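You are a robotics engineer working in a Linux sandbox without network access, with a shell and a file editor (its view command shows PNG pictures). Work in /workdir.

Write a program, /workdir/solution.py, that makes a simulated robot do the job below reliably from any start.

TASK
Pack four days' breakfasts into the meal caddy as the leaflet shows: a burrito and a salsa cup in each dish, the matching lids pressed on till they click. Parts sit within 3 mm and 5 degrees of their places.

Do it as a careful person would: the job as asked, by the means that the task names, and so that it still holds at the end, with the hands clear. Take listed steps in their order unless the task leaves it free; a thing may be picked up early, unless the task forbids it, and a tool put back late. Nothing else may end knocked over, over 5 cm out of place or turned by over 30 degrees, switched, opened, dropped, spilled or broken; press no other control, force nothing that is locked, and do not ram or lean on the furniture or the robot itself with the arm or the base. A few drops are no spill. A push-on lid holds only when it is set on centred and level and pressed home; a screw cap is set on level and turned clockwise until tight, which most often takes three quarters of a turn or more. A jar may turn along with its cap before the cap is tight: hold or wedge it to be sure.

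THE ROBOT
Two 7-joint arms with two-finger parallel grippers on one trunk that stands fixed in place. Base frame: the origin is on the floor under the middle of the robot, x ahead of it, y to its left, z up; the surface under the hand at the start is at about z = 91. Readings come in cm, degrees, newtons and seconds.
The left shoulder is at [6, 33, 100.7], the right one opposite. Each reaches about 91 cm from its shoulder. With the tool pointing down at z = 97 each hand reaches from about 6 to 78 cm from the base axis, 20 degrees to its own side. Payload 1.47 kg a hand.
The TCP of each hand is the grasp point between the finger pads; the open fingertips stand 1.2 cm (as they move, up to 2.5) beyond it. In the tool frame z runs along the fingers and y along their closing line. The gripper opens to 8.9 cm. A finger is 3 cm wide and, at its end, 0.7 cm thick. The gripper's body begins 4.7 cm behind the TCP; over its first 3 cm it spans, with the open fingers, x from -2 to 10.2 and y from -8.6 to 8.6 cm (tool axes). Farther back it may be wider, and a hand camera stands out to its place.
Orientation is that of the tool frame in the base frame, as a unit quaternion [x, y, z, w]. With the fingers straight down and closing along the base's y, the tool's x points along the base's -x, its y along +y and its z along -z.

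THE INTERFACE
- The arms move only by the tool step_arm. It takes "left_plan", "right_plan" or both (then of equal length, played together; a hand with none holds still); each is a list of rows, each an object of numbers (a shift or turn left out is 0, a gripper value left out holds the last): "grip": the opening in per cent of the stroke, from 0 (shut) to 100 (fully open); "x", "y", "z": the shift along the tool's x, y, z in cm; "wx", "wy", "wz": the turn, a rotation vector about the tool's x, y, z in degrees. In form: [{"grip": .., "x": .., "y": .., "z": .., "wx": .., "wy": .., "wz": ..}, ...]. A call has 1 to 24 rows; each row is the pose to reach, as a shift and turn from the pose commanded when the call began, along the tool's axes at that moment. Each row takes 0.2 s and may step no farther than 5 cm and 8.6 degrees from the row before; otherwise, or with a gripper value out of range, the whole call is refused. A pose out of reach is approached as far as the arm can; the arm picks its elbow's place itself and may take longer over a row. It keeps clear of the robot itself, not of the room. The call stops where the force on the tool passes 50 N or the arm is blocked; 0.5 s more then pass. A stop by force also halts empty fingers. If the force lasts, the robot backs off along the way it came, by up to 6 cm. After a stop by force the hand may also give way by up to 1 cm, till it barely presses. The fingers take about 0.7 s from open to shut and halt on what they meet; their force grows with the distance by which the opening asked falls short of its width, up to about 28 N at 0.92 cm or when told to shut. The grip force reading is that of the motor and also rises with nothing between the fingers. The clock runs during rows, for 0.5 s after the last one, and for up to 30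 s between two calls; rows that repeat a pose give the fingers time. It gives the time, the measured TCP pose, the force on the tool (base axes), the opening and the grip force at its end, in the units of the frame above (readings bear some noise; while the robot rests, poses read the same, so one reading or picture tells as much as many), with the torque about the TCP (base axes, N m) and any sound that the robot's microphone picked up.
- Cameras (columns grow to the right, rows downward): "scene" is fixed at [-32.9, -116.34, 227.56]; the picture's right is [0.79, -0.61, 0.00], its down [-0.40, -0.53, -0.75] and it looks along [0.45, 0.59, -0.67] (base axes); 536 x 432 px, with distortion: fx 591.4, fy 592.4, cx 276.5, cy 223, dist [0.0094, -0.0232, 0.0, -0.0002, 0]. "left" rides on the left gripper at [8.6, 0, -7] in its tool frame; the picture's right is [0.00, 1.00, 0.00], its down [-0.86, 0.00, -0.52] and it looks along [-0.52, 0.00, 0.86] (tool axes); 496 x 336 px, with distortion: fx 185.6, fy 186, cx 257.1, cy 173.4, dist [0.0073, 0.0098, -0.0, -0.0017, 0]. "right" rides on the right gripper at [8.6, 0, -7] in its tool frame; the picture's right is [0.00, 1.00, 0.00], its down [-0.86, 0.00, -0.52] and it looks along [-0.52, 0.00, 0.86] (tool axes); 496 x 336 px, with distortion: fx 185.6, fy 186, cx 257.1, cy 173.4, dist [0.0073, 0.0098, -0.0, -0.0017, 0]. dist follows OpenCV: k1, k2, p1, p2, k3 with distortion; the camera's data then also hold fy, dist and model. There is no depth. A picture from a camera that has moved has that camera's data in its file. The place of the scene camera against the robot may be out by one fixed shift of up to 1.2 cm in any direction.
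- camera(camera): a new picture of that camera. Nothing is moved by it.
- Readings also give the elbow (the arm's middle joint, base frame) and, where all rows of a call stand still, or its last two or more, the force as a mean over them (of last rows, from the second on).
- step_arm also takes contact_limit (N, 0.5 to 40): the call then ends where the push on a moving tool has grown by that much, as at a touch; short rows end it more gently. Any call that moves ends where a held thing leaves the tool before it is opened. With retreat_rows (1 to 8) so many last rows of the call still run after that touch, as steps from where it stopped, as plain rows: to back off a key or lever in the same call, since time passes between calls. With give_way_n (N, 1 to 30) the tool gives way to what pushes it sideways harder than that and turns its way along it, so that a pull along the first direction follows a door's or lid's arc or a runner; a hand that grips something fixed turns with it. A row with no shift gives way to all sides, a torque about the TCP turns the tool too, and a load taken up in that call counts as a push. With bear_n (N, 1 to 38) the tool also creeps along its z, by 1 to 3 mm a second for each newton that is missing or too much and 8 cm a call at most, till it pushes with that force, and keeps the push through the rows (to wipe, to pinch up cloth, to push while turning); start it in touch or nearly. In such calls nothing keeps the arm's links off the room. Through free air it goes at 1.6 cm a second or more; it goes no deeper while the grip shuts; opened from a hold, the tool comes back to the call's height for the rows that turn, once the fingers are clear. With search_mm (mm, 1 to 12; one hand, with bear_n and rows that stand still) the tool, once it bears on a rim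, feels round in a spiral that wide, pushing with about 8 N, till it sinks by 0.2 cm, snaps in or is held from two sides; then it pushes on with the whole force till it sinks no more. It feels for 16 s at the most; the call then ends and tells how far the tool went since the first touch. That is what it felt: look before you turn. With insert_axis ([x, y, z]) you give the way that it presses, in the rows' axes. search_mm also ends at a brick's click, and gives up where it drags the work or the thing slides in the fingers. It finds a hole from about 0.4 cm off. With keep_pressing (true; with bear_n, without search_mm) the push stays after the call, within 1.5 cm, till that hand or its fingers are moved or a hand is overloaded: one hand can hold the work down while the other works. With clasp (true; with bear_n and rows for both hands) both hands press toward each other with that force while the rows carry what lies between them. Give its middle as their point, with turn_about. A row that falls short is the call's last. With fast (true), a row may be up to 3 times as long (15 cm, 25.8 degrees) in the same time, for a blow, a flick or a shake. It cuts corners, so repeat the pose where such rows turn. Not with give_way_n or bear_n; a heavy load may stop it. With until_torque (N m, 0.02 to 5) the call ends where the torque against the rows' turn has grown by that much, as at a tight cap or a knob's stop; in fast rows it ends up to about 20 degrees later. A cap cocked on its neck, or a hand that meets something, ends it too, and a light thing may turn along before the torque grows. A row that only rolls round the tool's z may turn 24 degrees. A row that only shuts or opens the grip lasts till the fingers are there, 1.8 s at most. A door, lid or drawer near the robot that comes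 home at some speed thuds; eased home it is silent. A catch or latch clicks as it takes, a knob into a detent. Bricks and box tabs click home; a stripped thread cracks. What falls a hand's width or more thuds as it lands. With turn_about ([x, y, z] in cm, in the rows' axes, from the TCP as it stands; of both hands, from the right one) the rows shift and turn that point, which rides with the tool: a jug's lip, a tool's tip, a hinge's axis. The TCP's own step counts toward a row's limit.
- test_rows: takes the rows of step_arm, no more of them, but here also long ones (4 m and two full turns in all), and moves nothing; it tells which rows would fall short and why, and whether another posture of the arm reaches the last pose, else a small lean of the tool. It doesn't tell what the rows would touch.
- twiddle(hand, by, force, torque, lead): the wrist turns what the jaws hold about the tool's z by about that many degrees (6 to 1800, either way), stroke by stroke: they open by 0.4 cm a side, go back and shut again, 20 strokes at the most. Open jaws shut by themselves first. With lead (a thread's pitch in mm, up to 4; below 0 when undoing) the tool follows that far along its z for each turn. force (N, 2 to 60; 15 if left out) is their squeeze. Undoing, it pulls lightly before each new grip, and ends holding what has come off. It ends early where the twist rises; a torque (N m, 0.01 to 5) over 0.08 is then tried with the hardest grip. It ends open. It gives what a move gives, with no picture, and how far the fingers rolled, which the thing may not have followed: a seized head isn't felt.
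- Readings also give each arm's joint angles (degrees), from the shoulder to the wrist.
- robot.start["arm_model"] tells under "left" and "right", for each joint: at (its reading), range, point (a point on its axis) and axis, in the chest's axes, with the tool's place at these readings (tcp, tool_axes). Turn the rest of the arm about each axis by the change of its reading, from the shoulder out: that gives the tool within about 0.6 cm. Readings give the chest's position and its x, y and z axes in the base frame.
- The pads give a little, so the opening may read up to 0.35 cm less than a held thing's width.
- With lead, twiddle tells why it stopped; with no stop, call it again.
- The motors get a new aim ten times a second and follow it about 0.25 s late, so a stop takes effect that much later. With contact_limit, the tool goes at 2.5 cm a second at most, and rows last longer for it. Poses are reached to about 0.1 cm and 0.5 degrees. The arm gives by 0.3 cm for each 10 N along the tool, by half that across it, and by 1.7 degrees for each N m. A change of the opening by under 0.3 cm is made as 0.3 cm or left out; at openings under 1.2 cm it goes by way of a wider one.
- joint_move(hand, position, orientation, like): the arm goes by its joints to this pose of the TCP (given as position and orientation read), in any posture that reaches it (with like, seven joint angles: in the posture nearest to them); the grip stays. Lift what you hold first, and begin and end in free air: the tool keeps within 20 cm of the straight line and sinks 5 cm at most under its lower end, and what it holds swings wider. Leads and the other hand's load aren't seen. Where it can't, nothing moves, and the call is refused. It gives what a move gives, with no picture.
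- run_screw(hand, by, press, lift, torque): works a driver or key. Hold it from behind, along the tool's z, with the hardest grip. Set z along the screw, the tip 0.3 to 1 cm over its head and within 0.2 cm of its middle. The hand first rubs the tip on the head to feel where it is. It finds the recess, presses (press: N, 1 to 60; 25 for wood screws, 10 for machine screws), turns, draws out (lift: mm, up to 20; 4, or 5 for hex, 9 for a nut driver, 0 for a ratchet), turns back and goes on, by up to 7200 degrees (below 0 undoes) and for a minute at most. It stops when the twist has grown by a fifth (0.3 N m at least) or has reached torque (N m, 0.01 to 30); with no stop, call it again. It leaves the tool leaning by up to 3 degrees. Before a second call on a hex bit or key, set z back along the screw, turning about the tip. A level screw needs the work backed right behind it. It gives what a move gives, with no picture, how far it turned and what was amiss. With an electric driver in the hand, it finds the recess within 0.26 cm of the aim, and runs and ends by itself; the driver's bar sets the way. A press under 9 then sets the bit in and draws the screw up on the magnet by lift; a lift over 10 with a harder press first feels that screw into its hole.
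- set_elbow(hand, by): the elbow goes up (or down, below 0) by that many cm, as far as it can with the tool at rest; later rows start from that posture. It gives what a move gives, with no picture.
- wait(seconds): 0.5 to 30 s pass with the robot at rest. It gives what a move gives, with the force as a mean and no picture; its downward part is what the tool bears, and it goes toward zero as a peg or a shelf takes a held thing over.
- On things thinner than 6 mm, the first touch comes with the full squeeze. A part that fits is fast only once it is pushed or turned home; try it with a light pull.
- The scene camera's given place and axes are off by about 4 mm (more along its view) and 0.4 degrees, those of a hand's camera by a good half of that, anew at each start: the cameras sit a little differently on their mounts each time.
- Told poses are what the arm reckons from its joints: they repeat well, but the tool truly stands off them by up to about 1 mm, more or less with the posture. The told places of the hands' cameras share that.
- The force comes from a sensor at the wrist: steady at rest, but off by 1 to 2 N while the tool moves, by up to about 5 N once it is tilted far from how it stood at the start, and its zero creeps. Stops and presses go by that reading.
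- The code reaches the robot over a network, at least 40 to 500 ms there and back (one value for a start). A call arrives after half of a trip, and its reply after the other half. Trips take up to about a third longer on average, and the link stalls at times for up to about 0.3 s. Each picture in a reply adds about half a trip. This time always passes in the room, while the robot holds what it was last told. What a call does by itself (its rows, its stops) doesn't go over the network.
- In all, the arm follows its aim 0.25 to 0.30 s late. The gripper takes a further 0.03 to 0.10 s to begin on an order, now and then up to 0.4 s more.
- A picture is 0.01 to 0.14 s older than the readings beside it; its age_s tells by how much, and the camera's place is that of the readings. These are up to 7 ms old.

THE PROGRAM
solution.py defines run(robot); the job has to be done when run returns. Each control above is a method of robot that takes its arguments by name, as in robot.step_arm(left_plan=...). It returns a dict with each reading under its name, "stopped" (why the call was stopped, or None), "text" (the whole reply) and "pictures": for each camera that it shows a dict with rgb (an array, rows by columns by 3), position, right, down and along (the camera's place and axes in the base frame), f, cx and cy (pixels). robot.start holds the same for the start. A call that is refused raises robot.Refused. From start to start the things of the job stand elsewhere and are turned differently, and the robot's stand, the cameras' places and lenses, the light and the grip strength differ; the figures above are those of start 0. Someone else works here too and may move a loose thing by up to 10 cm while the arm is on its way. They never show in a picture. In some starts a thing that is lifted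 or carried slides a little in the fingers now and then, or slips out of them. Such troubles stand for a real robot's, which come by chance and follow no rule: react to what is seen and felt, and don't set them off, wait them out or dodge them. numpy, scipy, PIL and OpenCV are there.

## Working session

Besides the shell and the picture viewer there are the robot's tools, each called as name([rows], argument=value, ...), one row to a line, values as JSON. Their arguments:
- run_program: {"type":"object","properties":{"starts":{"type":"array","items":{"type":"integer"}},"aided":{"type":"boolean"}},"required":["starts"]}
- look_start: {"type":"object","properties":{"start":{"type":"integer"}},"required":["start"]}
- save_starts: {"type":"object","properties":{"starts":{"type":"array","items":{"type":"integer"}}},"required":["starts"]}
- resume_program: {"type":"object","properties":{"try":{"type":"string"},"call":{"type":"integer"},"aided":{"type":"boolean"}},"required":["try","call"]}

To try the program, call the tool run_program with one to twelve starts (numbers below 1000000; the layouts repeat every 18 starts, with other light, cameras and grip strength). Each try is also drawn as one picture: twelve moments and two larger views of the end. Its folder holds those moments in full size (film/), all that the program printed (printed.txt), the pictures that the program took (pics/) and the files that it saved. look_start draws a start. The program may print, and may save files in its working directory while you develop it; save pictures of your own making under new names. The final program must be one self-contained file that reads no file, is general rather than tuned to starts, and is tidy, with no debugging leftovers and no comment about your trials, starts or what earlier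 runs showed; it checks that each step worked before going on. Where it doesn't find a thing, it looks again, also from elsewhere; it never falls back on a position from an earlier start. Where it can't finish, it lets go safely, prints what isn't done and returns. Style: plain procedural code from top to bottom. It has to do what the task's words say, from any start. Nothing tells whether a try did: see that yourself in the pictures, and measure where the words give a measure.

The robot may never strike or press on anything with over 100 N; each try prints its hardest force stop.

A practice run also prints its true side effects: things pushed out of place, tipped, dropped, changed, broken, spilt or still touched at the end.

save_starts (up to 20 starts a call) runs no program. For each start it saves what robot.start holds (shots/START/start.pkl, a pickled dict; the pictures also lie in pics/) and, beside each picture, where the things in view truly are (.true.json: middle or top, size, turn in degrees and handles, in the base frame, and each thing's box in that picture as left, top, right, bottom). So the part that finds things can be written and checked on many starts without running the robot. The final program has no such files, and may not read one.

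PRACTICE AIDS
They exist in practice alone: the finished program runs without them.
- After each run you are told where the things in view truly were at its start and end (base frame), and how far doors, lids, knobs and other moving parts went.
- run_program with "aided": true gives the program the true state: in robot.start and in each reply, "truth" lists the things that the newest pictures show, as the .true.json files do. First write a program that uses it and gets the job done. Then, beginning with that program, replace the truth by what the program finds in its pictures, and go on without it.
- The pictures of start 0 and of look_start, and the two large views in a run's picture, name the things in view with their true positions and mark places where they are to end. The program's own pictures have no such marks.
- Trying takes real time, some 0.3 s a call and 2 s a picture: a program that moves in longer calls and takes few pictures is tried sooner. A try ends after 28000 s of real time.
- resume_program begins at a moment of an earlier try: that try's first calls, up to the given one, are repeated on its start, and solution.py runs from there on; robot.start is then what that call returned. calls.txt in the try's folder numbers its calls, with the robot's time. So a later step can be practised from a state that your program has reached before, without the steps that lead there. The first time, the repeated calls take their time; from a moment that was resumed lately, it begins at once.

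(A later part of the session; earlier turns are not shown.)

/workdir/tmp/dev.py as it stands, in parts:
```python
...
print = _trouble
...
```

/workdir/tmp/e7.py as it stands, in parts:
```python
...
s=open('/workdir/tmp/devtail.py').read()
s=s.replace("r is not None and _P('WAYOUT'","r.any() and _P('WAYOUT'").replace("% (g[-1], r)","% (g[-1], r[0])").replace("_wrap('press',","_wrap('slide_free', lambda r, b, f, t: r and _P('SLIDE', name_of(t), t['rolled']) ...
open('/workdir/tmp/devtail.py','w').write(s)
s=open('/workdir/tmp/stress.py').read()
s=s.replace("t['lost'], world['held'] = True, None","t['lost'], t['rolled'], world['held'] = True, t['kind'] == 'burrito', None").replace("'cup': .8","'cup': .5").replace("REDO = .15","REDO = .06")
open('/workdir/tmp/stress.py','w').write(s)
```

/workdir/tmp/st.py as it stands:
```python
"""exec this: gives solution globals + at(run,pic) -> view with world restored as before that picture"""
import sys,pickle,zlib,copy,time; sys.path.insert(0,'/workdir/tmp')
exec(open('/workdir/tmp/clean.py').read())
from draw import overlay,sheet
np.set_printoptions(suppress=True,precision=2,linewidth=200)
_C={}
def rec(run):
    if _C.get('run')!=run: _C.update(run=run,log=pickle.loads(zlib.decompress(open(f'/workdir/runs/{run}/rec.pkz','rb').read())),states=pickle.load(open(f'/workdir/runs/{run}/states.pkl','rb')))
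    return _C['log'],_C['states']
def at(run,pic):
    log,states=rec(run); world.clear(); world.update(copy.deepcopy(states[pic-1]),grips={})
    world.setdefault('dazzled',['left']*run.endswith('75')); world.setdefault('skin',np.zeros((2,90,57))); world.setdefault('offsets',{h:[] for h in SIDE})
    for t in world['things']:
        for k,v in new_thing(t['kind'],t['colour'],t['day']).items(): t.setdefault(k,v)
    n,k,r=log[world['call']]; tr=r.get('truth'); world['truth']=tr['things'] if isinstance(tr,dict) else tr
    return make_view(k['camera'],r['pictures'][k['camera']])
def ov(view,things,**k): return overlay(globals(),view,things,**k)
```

run_program(starts=[200,201,202,203,204,205,206,207,208,209,210,211], aided=false)

```text
start 200: the program ran to its end; ended at 584 s after 366 calls; force stops 0; side effects: none; picture: runs/025_start200/film.png
truly, at the start (base frame, cm): meal caddy middle [61.2, -7.2, 93.2], turned -80.0 degrees; red burrito dish middle [70.8, 51.7, 92.1], turned -99.0 degrees; yellow burrito dish middle [66.1, 20.3, 92.1], turned -90.0 degrees; green burrito dish middle [76.4, 39.5, 92.1], turned 77.0 degrees; blue burrito dish middle [70.8, 29.3, 92.1], turned -96.0 degrees; chilled burrito middle [45.7, 46.0, 93.2], turned 2.0 degrees; chilled burrito middle [45.8, 38.7, 93.2], turned -2.0 degrees; chilled burrito middle [45.8, 31.4, 93.2], turned 1.0 degrees; chilled burrito middle [45.8, 24.1, 93.2], turned -1.0 degrees; red salsa cup middle [52.6, -34.4, 92.7], turned 23.0 degrees; green salsa cup middle [42.6, -36.2, 92.7], turned -57.0 degrees; red salsa cup middle [51.5, -44.1, 92.7], turned -177.0 degrees; green salsa cup middle [40.3, -55.1, 92.7], turned -32.0 degrees; red dome lid middle [67.2, -41.5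, 92.7], turned -93.0 degrees; yellow dome lid middle [57.1, -63.2, 92.7], turned -97.0 degrees; green dome lid middle [68.3, -33.3, 92.7], turned -89.0 degrees
truly, at the end (base frame, cm): meal caddy middle [61.2, -7.2, 93.2], turned -80.0 degrees; red burrito dish middle [60.0, 5.6, 93.3], turned -80.0 degrees; yellow burrito dish middle [61.4, -2.8, 93.3], turned -80.0 degrees; green burrito dish middle [63.0, -11.1, 93.3], turned -80.0 degrees; blue burrito dish middle [64.5, -19.7, 93.3], turned -80.0 degrees; chilled burrito middle [60.4, -11.7, 94.4], turned 11.0 degrees; chilled burrito middle [58.8, -3.3, 94.4], turned 11.0 degrees; chilled burrito middle [57.3, 5.1, 94.4], turned 10.0 degrees; chilled burrito middle [62.0, -20.3, 94.4], turned 11.0 degrees; red salsa cup middle [66.3, 6.8, 94.3], turned 65.0 degrees; green salsa cup middle [70.9, -18.6, 94.3], turned -46.0 degrees; red salsa cup middle [69.4, -10.0, 94.3], turned -137.0 degrees; green salsa cup middle [67.7, -1.8, 94.3], turned 25.0 degrees; red dome lid middle [60.0, 5.6, 95.5], turned -80.0 degrees; yellow dome lid middle [61.4, -2.8, 95.5], turned -80.0 degrees; green dome lid middle [63.0, -11.1, 95.5], turned -80.0 degrees
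All four breakfasts are packed and their lids clicked.

start 201: the program ran to its end; ended at 520 s after 322 calls; force stops 0; side effects: none; picture: runs/025_start201/film.png
truly, at the start (base frame, cm): meal caddy middle [47.4, -7.4, 93.2], turned -84.0 degrees; red burrito dish middle [66.2, 38.6, 92.1], turned 86.0 degrees; yellow burrito dish middle [62.1, 19.3, 92.1], turned -94.0 degrees; green burrito dish middle [57.1, 50.1, 92.1], turned 78.0 degrees; blue burrito dish middle [56.1, 29.1, 92.1], turned -86.0 degrees; chilled burrito middle [37.6, 42.1, 93.2], turned 0.0 degrees; chilled burrito middle [37.3, 34.8, 93.2], turned -4.0 degrees; chilled burrito middle [37.0, 27.5, 93.2], turned -1.0 degrees; chilled burrito middle [36.7, 20.2, 93.2], turned -3.0 degrees; red salsa cup middle [38.0, -32.8, 92.7], turned -43.0 degrees; green salsa cup middle [36.9, -47.5, 92.7], turned -94.0 degrees; red salsa cup middle [29.2, -8.8, 92.7], turned 97.0 degrees; green salsa cup middle [37.4, -55.5, 92.7], turned -35.0 degrees; red dome lid middle [56.3, -41.2, 92.7], turned -87.0 degrees; yellow dome lid middle [57.3, -63.5, 92.7], turned 96.0 degrees; green dome lid middle [57.5, -32.5, 92.7], turned -90.0 degrees
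truly, at the end (base frame, cm): meal caddy middle [47.4, -7.4, 93.2], turned -84.0 degrees; red burrito dish middle [47.1, 5.5, 93.3], turned -84.0 degrees; yellow burrito dish middle [48.1, -3.0, 93.3], turned -84.0 degrees; green burrito dish middle [48.9, -11.6, 93.3], turned -84.0 degrees; blue burrito dish middle [49.8, -20.2, 93.3], turned -84.0 degrees; chilled burrito middle [47.2, -20.5, 94.4], turned 6.0 degrees; chilled burrito middle [46.2, -11.9, 94.4], turned 7.0 degrees; chilled burrito middle [45.4, -3.3, 94.4], turned 7.0 degrees; chilled burrito middle [44.5, 5.3, 94.4], turned 8.0 degrees; red salsa cup middle [53.5, 6.2, 94.3], turned -7.0 degrees; green salsa cup middle [54.4, -2.4, 94.3], turned -28.0 degrees; red salsa cup middle [55.3, -10.9, 94.3], turned 73.0 degrees; green salsa cup middle [56.2, -19.6, 94.3], turned 17.0 degrees; red dome lid middle [47.1, 5.5, 95.6], turned -84.0 degrees; yellow dome lid middle [48.1, -3.0, 95.5], turned -84.0 degrees; green dome lid middle [48.9, -11.6, 95.5], turned -84.0 degrees
All four breakfasts are packed and their lids clicked.

start 202: the program ran to its end; ended at 604 s after 346 calls; force stops 0; side effects: none; picture: runs/025_start202/film.png
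truly, at the start (base frame, cm): meal caddy middle [54.5, 9.7, 93.2], turned -175.0 degrees; red burrito dish middle [67.2, 50.3, 92.1], turned -88.0 degrees; yellow burrito dish middle [65.3, 29.6, 92.1], turned -98.0 degrees; green burrito dish middle [66.1, 64.0, 92.1], turned 60.0 degrees; blue burrito dish middle [67.7, 40.9, 92.1], turned -94.0 degrees; chilled burrito middle [46.8, 54.8, 93.2], turned 0.0 degrees; chilled burrito middle [46.6, 47.5, 93.2], turned -4.0 degrees; chilled burrito middle [46.4, 40.2, 93.2], turned -1.0 degrees; chilled burrito middle [46.2, 32.9, 93.2], turned -3.0 degrees; red salsa cup middle [49.7, -22.1, 92.7], turned 177.0 degrees; green salsa cup middle [45.6, -29.0, 92.7], turned -56.0 degrees; red salsa cup middle [45.9, -51.2, 92.7], turned -104.0 degrees; green salsa cup middle [53.5, -31.0, 92.7], turned -80.0 degrees; red dome lid middle [73.4, -26.3, 92.7], turned -95.0 degrees; yellow dome lid middle [61.5, -45.5, 92.7], turned -103.0 degrees; green dome lid middle [64.5, -15.7, 92.7], turned -88.0 degrees
truly, at the end (base frame, cm): meal caddy middle [54.5, 9.7, 93.2], turned -175.0 degrees; red burrito dish middle [67.5, 9.9, 93.3], turned -175.0 degrees; yellow burrito dish middle [58.9, 9.1, 93.3], turned -175.0 degrees; green burrito dish middle [50.4, 8.5, 93.3], turned -175.0 degrees; blue burrito dish middle [41.8, 7.5, 93.3], turned -175.0 degrees; chilled burrito middle [58.6, 11.7, 94.4], turned -83.0 degrees; chilled burrito middle [41.6, 10.2, 94.4], turned -85.0 degrees; chilled burrito middle [67.2, 12.5, 94.4], turned -84.0 degrees; chilled burrito middle [50.2, 11.2, 94.4], turned -85.0 degrees; red salsa cup middle [51.0, 2.0, 94.3], turned -147.0 degrees; green salsa cup middle [59.5, 2.5,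 94.3], turned 10.0 degrees; red salsa cup middle [68.2, 3.3, 94.3], turned -38.0 degrees; green salsa cup middle [42.5, 1.1, 94.3], turned -13.0 degrees; red dome lid middle [67.5, 9.9, 95.5], turned -175.0 degrees; yellow dome lid middle [58.9, 9.1, 95.5], turned -175.0 degrees; green dome lid middle [50.4, 8.5, 95.5], turned -175.0 degrees
All four breakfasts are packed and their lids clicked.

start 203: the program ran to its end; ended at 553 s after 334 calls; force stops 0; side effects: none; picture: runs/025_start203/film.png
truly, at the start (base frame, cm): meal caddy middle [60.8, -7.8, 93.2], turned -87.0 degrees; red burrito dish middle [69.7, 37.6, 92.1], turned -88.0 degrees; yellow burrito dish middle [68.0, 18.5, 92.1], turned -90.0 degrees; green burrito dish middle [73.1, 52.2, 92.1], turned 43.0 degrees; blue burrito dish middle [70.9, 26.3, 92.1], turned -92.0 degrees; chilled burrito middle [49.1, 43.0, 93.2], turned -1.0 degrees; chilled burrito middle [48.7, 35.7, 93.2], turned -5.0 degrees; chilled burrito middle [48.3, 28.4, 93.2], turned -2.0 degrees; chilled burrito middle [47.9, 21.2, 93.2], turned -4.0 degrees; red salsa cup middle [48.1, -32.8, 92.7], turned -72.0 degrees; green salsa cup middle [48.2, -41.2, 92.7], turned -145.0 degrees; red salsa cup middle [49.5, -59.9, 92.7], turned -158.0 degrees; green salsa cup middle [41.6, -59.1, 92.7], turned -3.0 degrees; red dome lid middle [77.3, -42.1, 92.7], turned -96.0 degrees; yellow dome lid middle [73.2, -59.6, 92.7], turned -92.0 degrees; green dome lid middle [70.8, -32.9, 92.7], turned -90.0 degrees
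truly, at the end (base frame, cm): meal caddy middle [60.8, -7.8, 93.2], turned -87.0 degrees; red burrito dish middle [61.1, 5.2, 93.3], turned -87.0 degrees; yellow burrito dish middle [61.6, -3.5, 93.3], turned -87.0 degrees; green burrito dish middle [62.1, -11.9, 93.3], turned -87.0 degrees; blue burrito dish middle [62.6, -20.6, 93.3], turned -87.0 degrees; chilled burrito middle [59.4, -12.2, 94.4], turned 3.0 degrees; chilled burrito middle [58.4, 5.0, 94.4], turned 2.0 degrees; chilled burrito middle [58.9, -3.7, 94.4], turned 4.0 degrees; chilled burrito middle [60.0, -20.8, 94.4], turned 2.0 degrees; red salsa cup middle [67.5, 5.6, 94.3], turned -39.0 degrees; green salsa cup middle [69.0, -20.2, 94.3], turned -127.0 degrees; red salsa cup middle [68.6, -11.5, 94.3], turned -110.0 degrees; green salsa cup middle [68.0, -3.0, 94.3], turned 62.0 degrees; red dome lid middle [61.1, 5.2, 95.5], turned -87.0 degrees; yellow dome lid middle [61.6, -3.5, 95.5], turned -87.0 degrees; green dome lid middle [62.1, -11.9, 95.5], turned -86.0 degrees
All four breakfasts are packed and their lids clicked.

start 204: the program ran to its end; ended at 464 s after 310 calls; force stops 0; side effects: none; picture: runs/025_start204/film.png
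truly, at the start (base frame, cm): meal caddy middle [49.4, -8.2, 93.2], turned -94.0 degrees; red burrito dish middle [61.5, 35.9, 92.1], turned -91.0 degrees; yellow burrito dish middle [57.6, 19.6, 92.1], turned -87.0 degrees; green burrito dish middle [59.8, 53.7, 92.1], turned -55.0 degrees; blue burrito dish middle [58.0, 27.2, 92.1], turned -90.0 degrees; chilled burrito middle [39.4, 42.3, 93.2], turned 2.0 degrees; chilled burrito middle [39.4, 35.0, 93.2], turned -2.0 degrees; chilled burrito middle [39.4, 27.7, 93.2], turned 1.0 degrees; chilled burrito middle [39.5, 20.4, 93.2], turned -1.0 degrees; red salsa cup middle [33.2, -38.5, 92.7], turned -115.0 degrees; green salsa cup middle [43.2, -62.1, 92.7], turned 102.0 degrees; red salsa cup middle [37.6, -51.3, 92.7], turned -21.0 degrees; green salsa cup middle [31.2, -59.0, 92.7], turned 61.0 degrees; red dome lid middle [55.6, -41.4, 92.7], turned -93.0 degrees; yellow dome lid middle [61.3, -60.4, 92.7], turned -98.0 degrees; green dome lid middle [57.5, -32.5, 92.7], turned -90.0 degrees
truly, at the end (base frame, cm): meal caddy middle [49.4, -8.2, 93.2], turned -94.0 degrees; red burrito dish middle [51.3, 4.6, 93.3], turned -94.0 degrees; yellow burrito dish middle [50.8, -4.0, 93.3], turned -94.0 degrees; green burrito dish middle [50.2, -12.5, 93.3], turned -94.0 degrees; blue burrito dish middle [49.6, -21.1, 93.3], turned -94.0 degrees; chilled burrito middle [47.4, -12.2, 94.4], turned -4.0 degrees; chilled burrito middle [48.7, 4.7, 94.4], turned -2.0 degrees; chilled burrito middle [48.1, -3.8, 94.4], turned -3.0 degrees; chilled burrito middle [47.0, -20.9, 94.4], turned -4.0 degrees; red salsa cup middle [57.7, 4.2, 94.3], turned -73.0 degrees; green salsa cup middle [56.2, -21.6, 94.3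], turned 158.0 degrees; red salsa cup middle [56.8, -13.0, 94.3], turned 36.0 degrees; green salsa cup middle [57.3, -4.5, 94.3], turned 132.0 degrees; red dome lid middle [51.3, 4.6, 95.5], turned -94.0 degrees; yellow dome lid middle [50.8, -4.0, 95.5], turned -94.0 degrees; green dome lid middle [50.2, -12.5, 95.5], turned -94.0 degrees
All four breakfasts are packed and their lids clicked.

start 205: the program ran to its end; ended at 586 s after 431 calls; force stops 0; side effects: none; picture: runs/025_start205/film.png
truly, at the start (base frame, cm): meal caddy middle [54.2, -1.5, 93.2], turned -100.0 degrees; red burrito dish middle [68.1, 41.5, 92.1], turned -93.0 degrees; yellow burrito dish middle [69.4, 24.7, 92.1], turned -88.0 degrees; green burrito dish middle [72.1, 52.2, 92.1], turned 103.0 degrees; blue burrito dish middle [68.0, 32.2, 92.1], turned -90.0 degrees; chilled burrito middle [49.3, 50.7, 93.2], turned 0.0 degrees; chilled burrito middle [49.1, 43.5, 93.2], turned -4.0 degrees; chilled burrito middle [48.9, 36.2, 93.2], turned -1.0 degrees; chilled burrito middle [48.7, 28.9, 93.2], turned -3.0 degrees; red salsa cup middle [49.5, -27.2, 92.7], turned -33.0 degrees; green salsa cup middle [48.5, -57.0, 92.7], turned -168.0 degrees; red salsa cup middle [52.5, -38.0, 92.7], turned 63.0 degrees; green salsa cup middle [43.7, -44.5, 92.7], turned -99.0 degrees; red dome lid middle [70.6, -37.7, 92.7], turned -87.0 degrees; yellow dome lid middle [77.8, -56.7, 92.7], turned -91.0 degrees; green dome lid middle [65.8, -28.9, 92.7], turned -85.0 degrees
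truly, at the end (base frame, cm): meal caddy middle [54.2, -1.5, 93.2], turned -100.0 degrees; red burrito dish middle [57.4, 11.0, 93.3], turned -100.0 degrees; yellow burrito dish middle [55.9, 2.5, 93.3], turned -100.0 degrees; green burrito dish middle [54.5, -5.9, 93.3], turned -100.0 degrees; blue burrito dish middle [53.0, -14.3, 93.3], turned -100.0 degrees; chilled burrito middle [51.9, -5.4, 94.4], turned -10.0 degrees; chilled burrito middle [50.3, -13.9, 94.4], turned -9.0 degrees; chilled burrito middle [54.7, 11.5, 94.4], turned -10.0 degrees; chilled burrito middle [53.3, 3.0, 94.4], turned -9.0 degrees; red salsa cup middle [63.7, 9.8, 94.3], turned -13.0 degrees; green salsa cup middle [59.3, -15.4, 94.3], turned -161.0 degrees; red salsa cup middle [60.9, -7.1, 94.3], turned 83.0 degrees; green salsa cup middle [62.2, 1.4, 94.3], turned -62.0 degrees; red dome lid middle [57.4, 11.0, 95.5], turned -100.0 degrees; yellow dome lid middle [55.9, 2.5, 95.5], turned -100.0 degrees; green dome lid middle [54.5, -5.9, 95.5], turned -101.0 degrees
TUE dish: it slipped out of the fingers
THU cup: the fingers didn't close on it
THU cup: it slipped out of the fingers
TUE cup: it slipped out of the fingers
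All four breakfasts are packed and their lids clicked.

start 206: the program ran to its end; ended at 473 s after 314 calls; force stops 0; side effects: none; picture: runs/025_start206/film.png
truly, at the start (base frame, cm): meal caddy middle [46.5, 7.0, 93.2], turned -90.0 degrees; red burrito dish middle [60.0, 50.1, 92.1], turned -95.0 degrees; yellow burrito dish middle [63.4, 24.8, 92.1], turned 3.0 degrees; green burrito dish middle [63.8, 65.9, 92.1], turned 2.0 degrees; blue burrito dish middle [59.8, 40.4, 92.1], turned -95.0 degrees; chilled burrito middle [38.6, 54.8, 93.2], turned -3.0 degrees; chilled burrito middle [38.0, 47.5, 93.2], turned -7.0 degrees; chilled burrito middle [37.4, 40.2, 93.2], turned -4.0 degrees; chilled burrito middle [37.0, 33.1, 93.2], turned -7.0 degrees; red salsa cup middle [38.9, -43.3, 92.7], turned -156.0 degrees; green salsa cup middle [37.9, -19.9, 92.7], turned -87.0 degrees; red salsa cup middle [32.7, -35.1, 92.7], turned 50.0 degrees; green salsa cup middle [33.9, -27.0, 92.7], turned 81.0 degrees; red dome lid middle [56.3, -26.9, 92.7], turned -88.0 degrees; yellow dome lid middle [65.6, -43.7, 92.7], turned -90.0 degrees; green dome lid middle [68.9, -17.4, 92.7], turned 95.0 degrees
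truly, at the end (base frame, cm): meal caddy middle [46.5, 7.0, 93.2], turned -90.0 degrees; red burrito dish middle [47.5, 19.9, 93.3], turned -90.0 degrees; yellow burrito dish middle [47.5, 11.4, 93.3], turned -90.0 degrees; green burrito dish middle [47.6, 2.6, 93.3], turned -90.0 degrees; blue burrito dish middle [47.6, -6.0, 93.3], turned -90.0 degrees; chilled burrito middle [44.9, -6.1, 94.4], turned 0.0 degrees; chilled burrito middle [45.0, 2.6, 94.4], turned 1.0 degrees; chilled burrito middle [44.8, 11.5, 94.4], turned 1.0 degrees; chilled burrito middle [44.9, 20.0, 94.4], turned 0.0 degrees; red salsa cup middle [54.2, 2.7, 94.3], turned -111.0 degrees; green salsa cup middle [54.1, -6.0, 94.3], turned -71.0 degrees; red salsa cup middle [54.0, 20.0, 94.3], turned 97.0 degrees; green salsa cup middle [54.0, 11.5, 94.3], turned 96.0 degrees; red dome lid middle [47.5, 19.9, 95.5], turned -90.0 degrees; yellow dome lid middle [47.5, 11.4, 95.5], turned -90.0 degrees; green dome lid middle [47.6, 2.6, 95.5], turned -90.0 degrees
All four breakfasts are packed and their lids clicked.

start 207: the program ran to its end; ended at 634 s after 348 calls; force stops 0; side effects: none; picture: runs/025_start207/film.png
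truly, at the start (base frame, cm): meal caddy middle [57.6, 7.6, 93.2], turned -92.0 degrees; red burrito dish middle [68.4, 51.2, 92.1], turned -96.0 degrees; yellow burrito dish middle [70.8, 34.5, 92.1], turned -85.0 degrees; green burrito dish middle [61.5, 68.2, 92.1], turned -74.0 degrees; blue burrito dish middle [68.0, 42.2, 92.1], turned -90.0 degrees; chilled burrito middle [48.7, 55.7, 93.2], turned 2.0 degrees; chilled burrito middle [48.7, 48.4, 93.2], turned -2.0 degrees; chilled burrito middle [48.6, 41.1, 93.2], turned 1.0 degrees; chilled burrito middle [48.6, 33.8, 93.2], turned -1.0 degrees; red salsa cup middle [41.4, 5.4, 92.7], turned 176.0 degrees; green salsa cup middle [51.5, -26.0, 92.7], turned -16.0 degrees; red salsa cup middle [40.6, -26.2, 92.7], turned 30.0 degrees; green salsa cup middle [51.4, -46.1, 92.7], turned -31.0 degrees; red dome lid middle [70.4, -27.0, 92.7], turned -94.0 degrees; yellow dome lid middle [70.6, -44.4, 92.7], turned 96.0 degrees; green dome lid middle [66.9, -18.0, 92.7], turned 94.0 degrees
truly, at the end (base frame, cm): meal caddy middle [57.6, 7.6, 93.2], turned -92.0 degrees; red burrito dish middle [59.0, 20.5, 93.3], turned -91.0 degrees; yellow burrito dish middle [58.8, 11.9, 93.3], turned -91.0 degrees; green burrito dish middle [58.5, 3.3, 93.3], turned -92.0 degrees; blue burrito dish middle [58.2, -5.3, 93.3], turned -91.0 degrees; chilled burrito middle [56.1, 11.9, 94.4], turned -2.0 degrees; chilled burrito middle [56.3, 20.7, 94.4], turned -1.0 degrees; chilled burrito middle [55.8, 3.3, 94.4], turned -2.0 degrees; chilled burrito middle [55.6, -5.1, 94.4], turned -1.0 degrees; red salsa cup middle [65.5, 20.4, 94.3], turned -170.0 degrees; green salsa cup middle [64.7, -5.5, 94.3], turned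 -2.0 degrees; red salsa cup middle [65.0, 3.1, 94.3], turned 43.0 degrees; green salsa cup middle [65.2, 11.8, 94.3], turned 31.0 degrees; red dome lid middle [59.0, 20.5, 95.5], turned -91.0 degrees; yellow dome lid middle [58.8, 11.9, 95.5], turned -91.0 degrees; green dome lid middle [58.5, 3.3, 95.5], turned -92.0 degrees
All four breakfasts are packed and their lids clicked.

start 208: the program ran to its end; ended at 582 s after 343 calls; force stops 0; side effects: none; picture: runs/025_start208/film.png
truly, at the start (base frame, cm): meal caddy middle [46.3, -5.4, 93.2], turned 2.0 degrees; red burrito dish middle [61.3, 34.7, 92.1], turned -90.0 degrees; yellow burrito dish middle [54.0, 12.9, 92.1], turned -92.0 degrees; green burrito dish middle [59.1, 52.9, 92.1], turned -145.0 degrees; blue burrito dish middle [65.8, 24.6, 92.1], turned -90.0 degrees; chilled burrito middle [38.2, 45.8, 93.2], turned 2.0 degrees; chilled burrito middle [38.3, 38.5, 93.2], turned -2.0 degrees; chilled burrito middle [38.3, 31.2, 93.2], turned 1.0 degrees; chilled burrito middle [38.3, 23.9, 93.2], turned -1.0 degrees; red salsa cup middle [38.1, -65.5, 92.7], turned -60.0 degrees; green salsa cup middle [40.9, -49.6, 92.7], turned 116.0 degrees; red salsa cup middle [33.4, -42.2, 92.7], turned -29.0 degrees; green salsa cup middle [42.7, -24.2, 92.7], turned 0.0 degrees; red dome lid middle [57.9, -41.0, 92.7], turned -90.0 degrees; yellow dome lid middle [53.4, -61.5, 92.7], turned -76.0 degrees; green dome lid middle [56.1, -30.8, 92.7], turned -94.0 degrees
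truly, at the end (base frame, cm): meal caddy middle [46.3, -5.4, 93.2], turned 2.0 degrees; red burrito dish middle [33.5, -4.8, 93.3], turned 2.0 degrees; yellow burrito dish middle [42.1, -4.5, 93.3], turned 2.0 degrees; green burrito dish middle [50.7, -4.3, 93.3], turned 2.0 degrees; blue burrito dish middle [59.2, -3.8, 93.3], turned 2.0 degrees; chilled burrito middle [33.5, -7.4, 94.4], turned 92.0 degrees; chilled burrito middle [50.7, -6.9, 94.4], turned 92.0 degrees; chilled burrito middle [59.3, -6.4, 94.4], turned 93.0 degrees; chilled burrito middle [42.2, -7.1, 94.4], turned 94.0 degrees; red salsa cup middle [50.4, 2.2, 94.3], turned 47.0 degrees; green salsa cup middle [58.9, 2.6, 94.3], turned -166.0 degrees; red salsa cup middle [33.3, 1.7, 94.3], turned 48.0 degrees; green salsa cup middle [41.8, 1.9, 94.3], turned 50.0 degrees; red dome lid middle [33.5, -4.8, 95.5], turned 2.0 degrees; yellow dome lid middle [42.1, -4.5, 95.5], turned 2.0 degrees; green dome lid middle [50.7, -4.3, 95.5], turned 2.0 degrees
All four breakfasts are packed and their lids clicked.

start 209: the program ran to its end; ended at 537 s after 345 calls; force stops 0; side effects: none; picture: runs/025_start209/film.png
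truly, at the start (base frame, cm): meal caddy middle [56.3, 2.5, 93.2], turned -98.0 degrees; red burrito dish middle [76.6, 45.8, 92.1], turned 81.0 degrees; yellow burrito dish middle [63.5, 28.8, 92.1], turned -89.0 degrees; green burrito dish middle [71.7, 64.0, 92.1], turned -148.0 degrees; blue burrito dish middle [63.0, 36.8, 92.1], turned -89.0 degrees; chilled burrito middle [44.1, 57.7, 93.2], turned 0.0 degrees; chilled burrito middle [43.9, 50.4, 93.2], turned -4.0 degrees; chilled burrito middle [43.6, 43.1, 93.2], turned -1.0 degrees; chilled burrito middle [43.4, 35.8, 93.2], turned -3.0 degrees; red salsa cup middle [42.1, -24.1, 92.7], turned 133.0 degrees; green salsa cup middle [46.7, -33.3, 92.7], turned -56.0 degrees; red salsa cup middle [37.0, -42.6, 92.7], turned 67.0 degrees; green salsa cup middle [38.5, -32.5, 92.7], turned -109.0 degrees; red dome lid middle [74.7, -31.9, 92.7], turned -91.0 degrees; yellow dome lid middle [70.9, -52.4, 92.7], turned 80.0 degrees; green dome lid middle [61.4, -23.5, 92.7], turned -88.0 degrees
truly, at the end (base frame, cm): meal caddy middle [56.3, 2.5, 93.2], turned -98.0 degrees; red burrito dish middle [59.0, 15.2, 93.3], turned -98.0 degrees; yellow burrito dish middle [57.9, 6.5, 93.3], turned -98.0 degrees; green burrito dish middle [56.8, -1.9, 93.3], turned -98.0 degrees; blue burrito dish middle [55.7, -10.4, 93.3], turned -97.0 degrees; chilled burrito middle [53.0, -9.9, 94.4], turned -7.0 degrees; chilled burrito middle [55.3, 7.0, 94.4], turned -8.0 degrees; chilled burrito middle [56.4, 15.6, 94.4], turned -7.0 degrees; chilled burrito middle [54.1, -1.5, 94.4], turned -8.0 degrees; red salsa cup middle [63.2, -2.8, 94.3], turned 141.0 degrees; green salsa cup middle [64.3, 5.6, 94.3], turned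 -19.0 degrees; red salsa cup middle [65.4, 14.4, 94.3], turned 120.0 degrees; green salsa cup middle [62.1, -11.2, 94.3], turned -88.0 degrees; red dome lid middle [59.0, 15.2, 95.5], turned -98.0 degrees; yellow dome lid middle [57.9, 6.5, 95.5], turned -98.0 degrees; green dome lid middle [56.8, -1.9, 95.5], turned -98.0 degrees
All four breakfasts are packed and their lids clicked.

start 210: the program ran to its end; ended at 592 s after 314 calls; force stops 0; side effects: none; picture: runs/025_start210/film.png
truly, at the start (base frame, cm): meal caddy middle [51.1, 2.2, 93.2], turned -93.0 degrees; red burrito dish middle [65.0, 46.3, 92.1], turned -79.0 degrees; yellow burrito dish middle [63.0, 28.5, 92.1], turned -90.0 degrees; green burrito dish middle [63.6, 63.1, 92.1], turned 176.0 degrees; blue burrito dish middle [65.5, 36.1, 92.1], turned -87.0 degrees; chilled burrito middle [44.3, 55.9, 93.2], turned 3.0 degrees; chilled burrito middle [44.4, 48.6, 93.2], turned -1.0 degrees; chilled burrito middle [44.5, 41.3, 93.2], turned 2.0 degrees; chilled burrito middle [44.6, 34.0, 93.2], turned 0.0 degrees; red salsa cup middle [68.2, -0.8, 92.7], turned 107.0 degrees; green salsa cup middle [37.1, -31.4, 92.7], turned 124.0 degrees; red salsa cup middle [47.8, -31.9, 92.7], turned -116.0 degrees; green salsa cup middle [40.8, -53.6, 92.7], turned 15.0 degrees; red dome lid middle [62.6, -31.9, 92.7], turned -92.0 degrees; yellow dome lid middle [60.2, -52.2, 92.7], turned -96.0 degrees; green dome lid middle [61.2, -22.3, 92.7], turned -92.0 degrees
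truly, at the end (base frame, cm): meal caddy middle [51.1, 2.2, 93.2], turned -93.0 degrees; red burrito dish middle [52.7, 15.1, 93.3], turned -93.0 degrees; yellow burrito dish middle [52.3, 6.5, 93.3], turned -93.0 degrees; green burrito dish middle [52.0, -2.2, 93.3], turned -93.0 degrees; blue burrito dish middle [51.5, -10.7, 93.3], turned -93.0 degrees; chilled burrito middle [49.7, 6.6, 94.4], turned -3.0 degrees; chilled burrito middle [50.1, 15.2, 94.4], turned -3.0 degrees; chilled burrito middle [49.2, -2.1, 94.4], turned -3.0 degrees; chilled burrito middle [48.9, -10.6, 94.4], turned -2.0 degrees; red salsa cup middle [58.3, -2.5, 94.3], turned 103.0 degrees; green salsa cup middle [58.8, 6.2, 94.3], turned 151.0 degrees; red salsa cup middle [59.2, 14.8, 94.3], turned -73.0 degrees; green salsa cup middle [58.1, -11.0, 94.3], turned 72.0 degrees; red dome lid middle [52.7, 15.1, 95.5], turned -93.0 degrees; yellow dome lid middle [52.3, 6.5, 95.5], turned -93.0 degrees; green dome lid middle [52.0, -2.2, 95.5], turned -93.0 degrees
All four breakfasts are packed and their lids clicked.

start 211: the program ran to its end; ended at 539 s after 356 calls; force stops 0; side effects: none; picture: runs/025_start211/film.png
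truly, at the start (base frame, cm): meal caddy middle [46.9, 6.5, 93.2], turned -88.0 degrees; red burrito dish middle [63.6, 51.8, 92.1], turned -90.0 degrees; yellow burrito dish middle [59.5, 33.9, 92.1], turned -89.0 degrees; green burrito dish middle [62.1, 65.3, 92.1], turned 52.0 degrees; blue burrito dish middle [60.8, 43.0, 92.1], turned -87.0 degrees; chilled burrito middle [39.7, 57.5, 93.2], turned -5.0 degrees; chilled burrito middle [38.8, 50.3, 93.2], turned -9.0 degrees; chilled burrito middle [37.9, 43.0, 93.2], turned -6.0 degrees; chilled burrito middle [37.0, 35.8, 93.2], turned -8.0 degrees; red salsa cup middle [34.2, -20.9, 92.7], turned -140.0 degrees; green salsa cup middle [38.5, -41.4, 92.7], turned -52.0 degrees; red salsa cup middle [30.6, 7.6, 92.7], turned -108.0 degrees; green salsa cup middle [40.6, -49.4, 92.7], turned -59.0 degrees; red dome lid middle [54.7, -27.4, 92.7], turned -86.0 degrees; yellow dome lid middle [58.0, -47.4, 92.7], turned -66.0 degrees; green dome lid middle [53.2, -18.3, 92.7], turned -91.0 degrees
truly, at the end (base frame, cm): meal caddy middle [46.9, 6.5, 93.2], turned -88.0 degrees; red burrito dish middle [47.6, 19.5, 93.3], turned -88.0 degrees; yellow burrito dish middle [47.9, 10.9, 93.3], turned -88.0 degrees; green burrito dish middle [48.1, 2.3, 93.3], turned -88.0 degrees; blue burrito dish middle [48.4, -6.3, 93.3], turned -88.0 degrees; chilled burrito middle [45.9, -6.3, 94.4], turned 2.0 degrees; chilled burrito middle [45.5, 2.3, 94.4], turned 1.0 degrees; chilled burrito middle [45.0, 19.5, 94.4], turned 2.0 degrees; chilled burrito middle [45.3, 10.8, 94.4], turned 1.0 degrees; red salsa cup middle [54.6, 2.6, 94.3], turned -109.0 degrees; red salsa cup middle [54.1, 19.9, 94.3], turned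 -75.0 degrees; green salsa cup middle [54.9, -6.1, 94.3], turned 4.0 degrees; red dome lid middle [47.6, 19.5, 95.5], turned -88.0 degrees; yellow dome lid middle [47.9, 10.9, 95.5], turned -88.0 degrees; green dome lid middle [48.1, 2.3, 95.5], turned -88.0 degrees; blue dome lid middle [48.4, -6.3, 95.5], turned -88.0 degrees
All four breakfasts are packed and their lids clicked.
```

```bash
cd /workdir && cat > tmp/ends.py <<'E'
"""ends.py file : lines 'start | caddy x y yaw | dishes | burritos | cups | lids' copied from the reported true end places"""
import sys, numpy as np
S=(-12.9,-4.3,4.3,12.9)
for line in open(sys.argv[1]):
    if not line.strip(): continue
    n,c,d,b,u,l=line.split('|'); A=lambda s,k:np.array(s.replace(',',' ').split(),float).reshape(-1,k)
    c=A(c,3)[0]; d=A(d,3); b=A(b,3); u=A(u,2); l=A(l,3)
    v=np.polyfit(S,d[:,:2],1)[0]; yaw=np.degrees(np.arctan2(v[1],v[0])); yaw=c[2]+np.clip((yaw-c[2]+180)%360-180,-.5,.5)
    a=np.radians(yaw); R=np.array([[np.cos(a),-np.sin(a)],[np.sin(a),np.cos(a)]]); out=n; worst=0
    for name,P,y in (('dish',d,1.0),('bur',b,1-2.65),('cup',u,7.48),('lid',l,1.0)):
        q=(P[:,:2]-c[:2])@R; e=[min(np.hypot(p[0]-s,p[1]-y) for s in S) for p in q]
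        t=0 if name=='cup' else np.abs((P[:,2]-yaw-90*(name=='bur')+90)%180-90).max() if name=='bur' else np.abs((P[:,2]-yaw+180)%360-180).max()
        out+=' %s %s/%.0f'%(name,','.join('%.1f'%(10*x) for x in e),t); worst=max(worst,*e)
    print(out,' worst mm %.1f'%(10*worst))
E
cat > tmp/e025.txt <<'E'
200|61.2 -7.2 -80|60.0 5.6 -80,61.4 -2.8 -80,63.0 -11.1 -80,64.5 -19.7 -80|60.4 -11.7 11,58.8 -3.3 11,57.3 5.1 10,62.0 -20.3 11|66.3 6.8,70.9 -18.6,69.4 -10.0,67.7 -1.8|60.0 5.6 -80,61.4 -2.8 -80,63.0 -11.1 -80
201|47.4 -7.4 -84|47.1 5.5 -84,48.1 -3.0 -84,48.9 -11.6 -84,49.8 -20.2 -84|47.2 -20.5 6,46.2 -11.9 7,45.4 -3.3 7,44.5 5.3 8|53.5 6.2,54.4 -2.4,55.3 -10.9,56.2 -19.6|47.1 5.5 -84,48.1 -3.0 -84,48.9 -11.6 -84
202|54.5 9.7 -175|67.5 9.9 -175,58.9 9.1 -175,50.4 8.5 -175,41.8 7.5 -175|58.6 11.7 -83,41.6 10.2 -85,67.2 12.5 -84,50.2 11.2 -85|51.0 2.0,59.5 2.5,68.2 3.3,42.5 1.1|67.5 9.9 -175,58.9 9.1 -175,50.4 8.5 -175
203|60.8 -7.8 -87|61.1 5.2 -87,61.6 -3.5 -87,62.1 -11.9 -87,62.6 -20.6 -87|59.4 -12.2 3,58.4 5.0 2,58.9 -3.7 4,60.0 -20.8 2|67.5 5.6,69.0 -20.2,68.6 -11.5,68.0 -3.0|61.1 5.2 -87,61.6 -3.5 -87,62.1 -11.9 -86
204|49.4 -8.2 -94|51.3 4.6 -94,50.8 -4.0 -94,50.2 -12.5 -94,49.6 -21.1 -94|47.4 -12.2 -4,48.7 4.7 -2,48.1 -3.8 -3,47.0 -20.9 -4|57.7 4.2,56.2 -21.6,56.8 -13.0,57.3 -4.5|51.3 4.6 -94,50.8 -4.0 -94,50.2 -12.5 -94
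205|54.2 -1.5 -100|57.4 11.0 -100,55.9 2.5 -100,54.5 -5.9 -100,53.0 -14.3 -100|51.9 -5.4 -10,50.3 -13.9 -9,54.7 11.5 -10,53.3 3.0 -9|63.7 9.8,59.3 -15.4,60.9 -7.1,62.2 1.4|57.4 11.0 -100,55.9 2.5 -100,54.5 -5.9 -101
206|46.5 7.0 -90|47.5 19.9 -90,47.5 11.4 -90,47.6 2.6 -90,47.6 -6.0 -90|44.9 -6.1 0,45.0 2.6 1,44.8 11.5 1,44.9 20.0 0|54.2 2.7,54.1 -6.0,54.0 20.0,54.0 11.5|47.5 19.9 -90,47.5 11.4 -90,47.6 2.6 -90
207|57.6 7.6 -92|59.0 20.5 -91,58.8 11.9 -91,58.5 3.3 -92,58.2 -5.3 -91|56.1 11.9 -2,56.3 20.7 -1,55.8 3.3 -2,55.6 -5.1 -1|65.5 20.4,64.7 -5.5,65.0 3.1,65.2 11.8|59.0 20.5 -91,58.8 11.9 -91,58.5 3.3 -92
208|46.3 -5.4 2|33.5 -4.8 2,42.1 -4.5 2,50.7 -4.3 2,59.2 -3.8 2|33.5 -7.4 92,50.7 -6.9 92,59.3 -6.4 93,42.2 -7.1 94|50.4 2.2,58.9 2.6,33.3 1.7,41.8 1.9|33.5 -4.8 2,42.1 -4.5 2,50.7 -4.3 2
209|56.3 2.5 -98|59.0 15.2 -98,57.9 6.5 -98,56.8 -1.9 -98,55.7 -10.4 -97|53.0 -9.9 -7,55.3 7.0 -8,56.4 15.6 -7,54.1 -1.5 -8|63.2 -2.8,64.3 5.6,65.4 14.4,62.1 -11.2|59.0 15.2 -98,57.9 6.5 -98,56.8 -1.9 -98
210|51.1 2.2 -93|52.7 15.1 -93,52.3 6.5 -93,52.0 -2.2 -93,51.5 -10.7 -93|49.7 6.6 -3,50.1 15.2 -3,49.2 -2.1 -3,48.9 -10.6 -2|58.3 -2.5,58.8 6.2,59.2 14.8,58.1 -11.0|52.7 15.1 -93,52.3 6.5 -93,52.0 -2.2 -93
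211|46.9 6.5 -88|47.6 19.5 -88,47.9 10.9 -88,48.1 2.3 -88,48.4 -6.3 -88|45.9 -6.3 2,45.5 2.3 1,45.0 19.5 2,45.3 10.8 1|54.6 2.6,54.1 19.9,54.9 -6.1|47.6 19.5 -88,47.9 10.9 -88,48.1 2.3 -88,48.4 -6.3 -88
E
python tmp/ends.py tmp/e025.txt; python tmp/score.py runs/025*
```

```text
200 dish 1.2,0.3,1.7,0.4/0 bur 0.7,0.4,1.1,1.8/1 cup 0.2,0.6,1.4,1.8/0 lid 1.2,0.3,1.7/0  worst mm 1.8
201 dish 0.5,1.5,0.7,1.0/0 bur 1.5,0.5,0.9,0.8/2 cup 0.1,0.5,0.2,1.4/0 lid 0.5,1.5,0.7/0  worst mm 1.5
202 dish 0.7,0.3,2.1,0.7/0 bur 0.5,1.0,0.1,2.8/2 cup 1.7,1.5,2.1,1.7/0 lid 0.7,0.3,2.1/0  worst mm 2.8
203 dish 0.8,0.7,1.4,0.5/0 bur 0.1,0.2,1.0,1.0/1 cup 0.9,0.5,1.8,0.7/0 lid 0.8,0.7,1.4/1  worst mm 1.8
204 dish 0.5,1.2,1.0,0.7/0 bur 1.9,1.2,0.6,1.2/2 cup 0.3,2.0,2.2,1.8/0 lid 0.5,1.2,1.0/0  worst mm 2.2
205 dish 0.4,0.7,0.5,0.8/0 bur 0.8,0.8,0.8,0.2/1 cup 1.5,1.1,1.1,1.2/0 lid 0.4,0.7,0.5/1  worst mm 1.5
206 dish 0.6,1.0,1.3,1.1/0 bur 1.9,1.6,2.1,1.5/1 cup 2.0,1.5,1.0,1.7/0 lid 0.6,1.0,1.3/0  worst mm 2.1
207 dish 0.4,0.7,0.5,0.3/1 bur 0.5,1.6,0.6,1.5/1 cup 1.4,0.4,0.7,1.4/0 lid 0.4,0.7,0.5/1  worst mm 1.6
208 dish 1.5,1.5,1.5,1.3/0 bur 1.3,0.4,1.7,1.7/2 cup 0.9,0.5,2.0,0.8/0 lid 1.5,1.5,1.5/0  worst mm 2.0
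209 dish 0.5,1.4,0.7,0.9/0 bur 1.8,0.8,1.1,0.5/0 cup 0.8,1.9,0.9,0.9/0 lid 0.5,1.4,0.7/0  worst mm 1.9
210 dish 0.6,0.5,1.1,0.4/0 bur 0.6,0.8,1.0,0.3/1 cup 1.0,0.5,0.7,1.1/0 lid 0.6,0.5,1.1/0  worst mm 1.1
211 dish 1.2,1.5,1.0,1.3/0 bur 3.0,1.9,2.1,1.9/1 cup 2.0,3.0,1.5/0 lid 1.2,1.5,1.0,1.3/0  worst mm 3.0
025_start200 t 583.6  | plans 20 relay 4 caught 2 slid 0 lost 0 nopress 0 unreach 0
025_start201 t 519.7  | plans 16 relay 0 caught 1 slid 0 lost 0 nopress 0 unreach 1
025_start202 t 604.2  | plans 17 relay 1 caught 1 slid 1 lost 3 nopress 0 unreach 1
025_start203 t 553.0  | plans 17 relay 1 caught 0 slid 0 lost 0 nopress 0 unreach 0
025_start204 t 464.2  | plans 16 relay 0 caught 0 slid 2 lost 0 nopress 0 unreach 0
025_start205 t 586.2  | plans 21 relay 1 caught 8 slid 3 lost 0 nopress 0 unreach 7
       67.3 TROUBLE TUE dish: it slipped out of the fingers
      327.4 TROUBLE THU cup: the fingers didn't close on it
      342.9 TROUBLE THU cup: it slipped out of the fingers
      403.5 TROUBLE TUE cup: it slipped out of the fingers
025_start206 t 473.4  | plans 16 relay 0 caught 0 slid 0 lost 0 nopress 0 unreach 0
025_start207 t 633.6  | plans 17 relay 1 caught 2 slid 0 lost 0 nopress 0 unreach 0
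025_start208 t 581.6  | plans 16 relay 0 caught 4 slid 1 lost 0 nopress 0 unreach 0
025_start209 t 536.9  | plans 18 relay 2 caught 0 slid 0 lost 0 nopress 0 unreach 0
025_start210 t 591.5  | plans 16 relay 0 caught 0 slid 0 lost 0 nopress 0 unreach 0
025_start211 t 539.3  | plans 18 relay 0 caught 2 slid 1 lost 0 nopress 0 unreach 0
```

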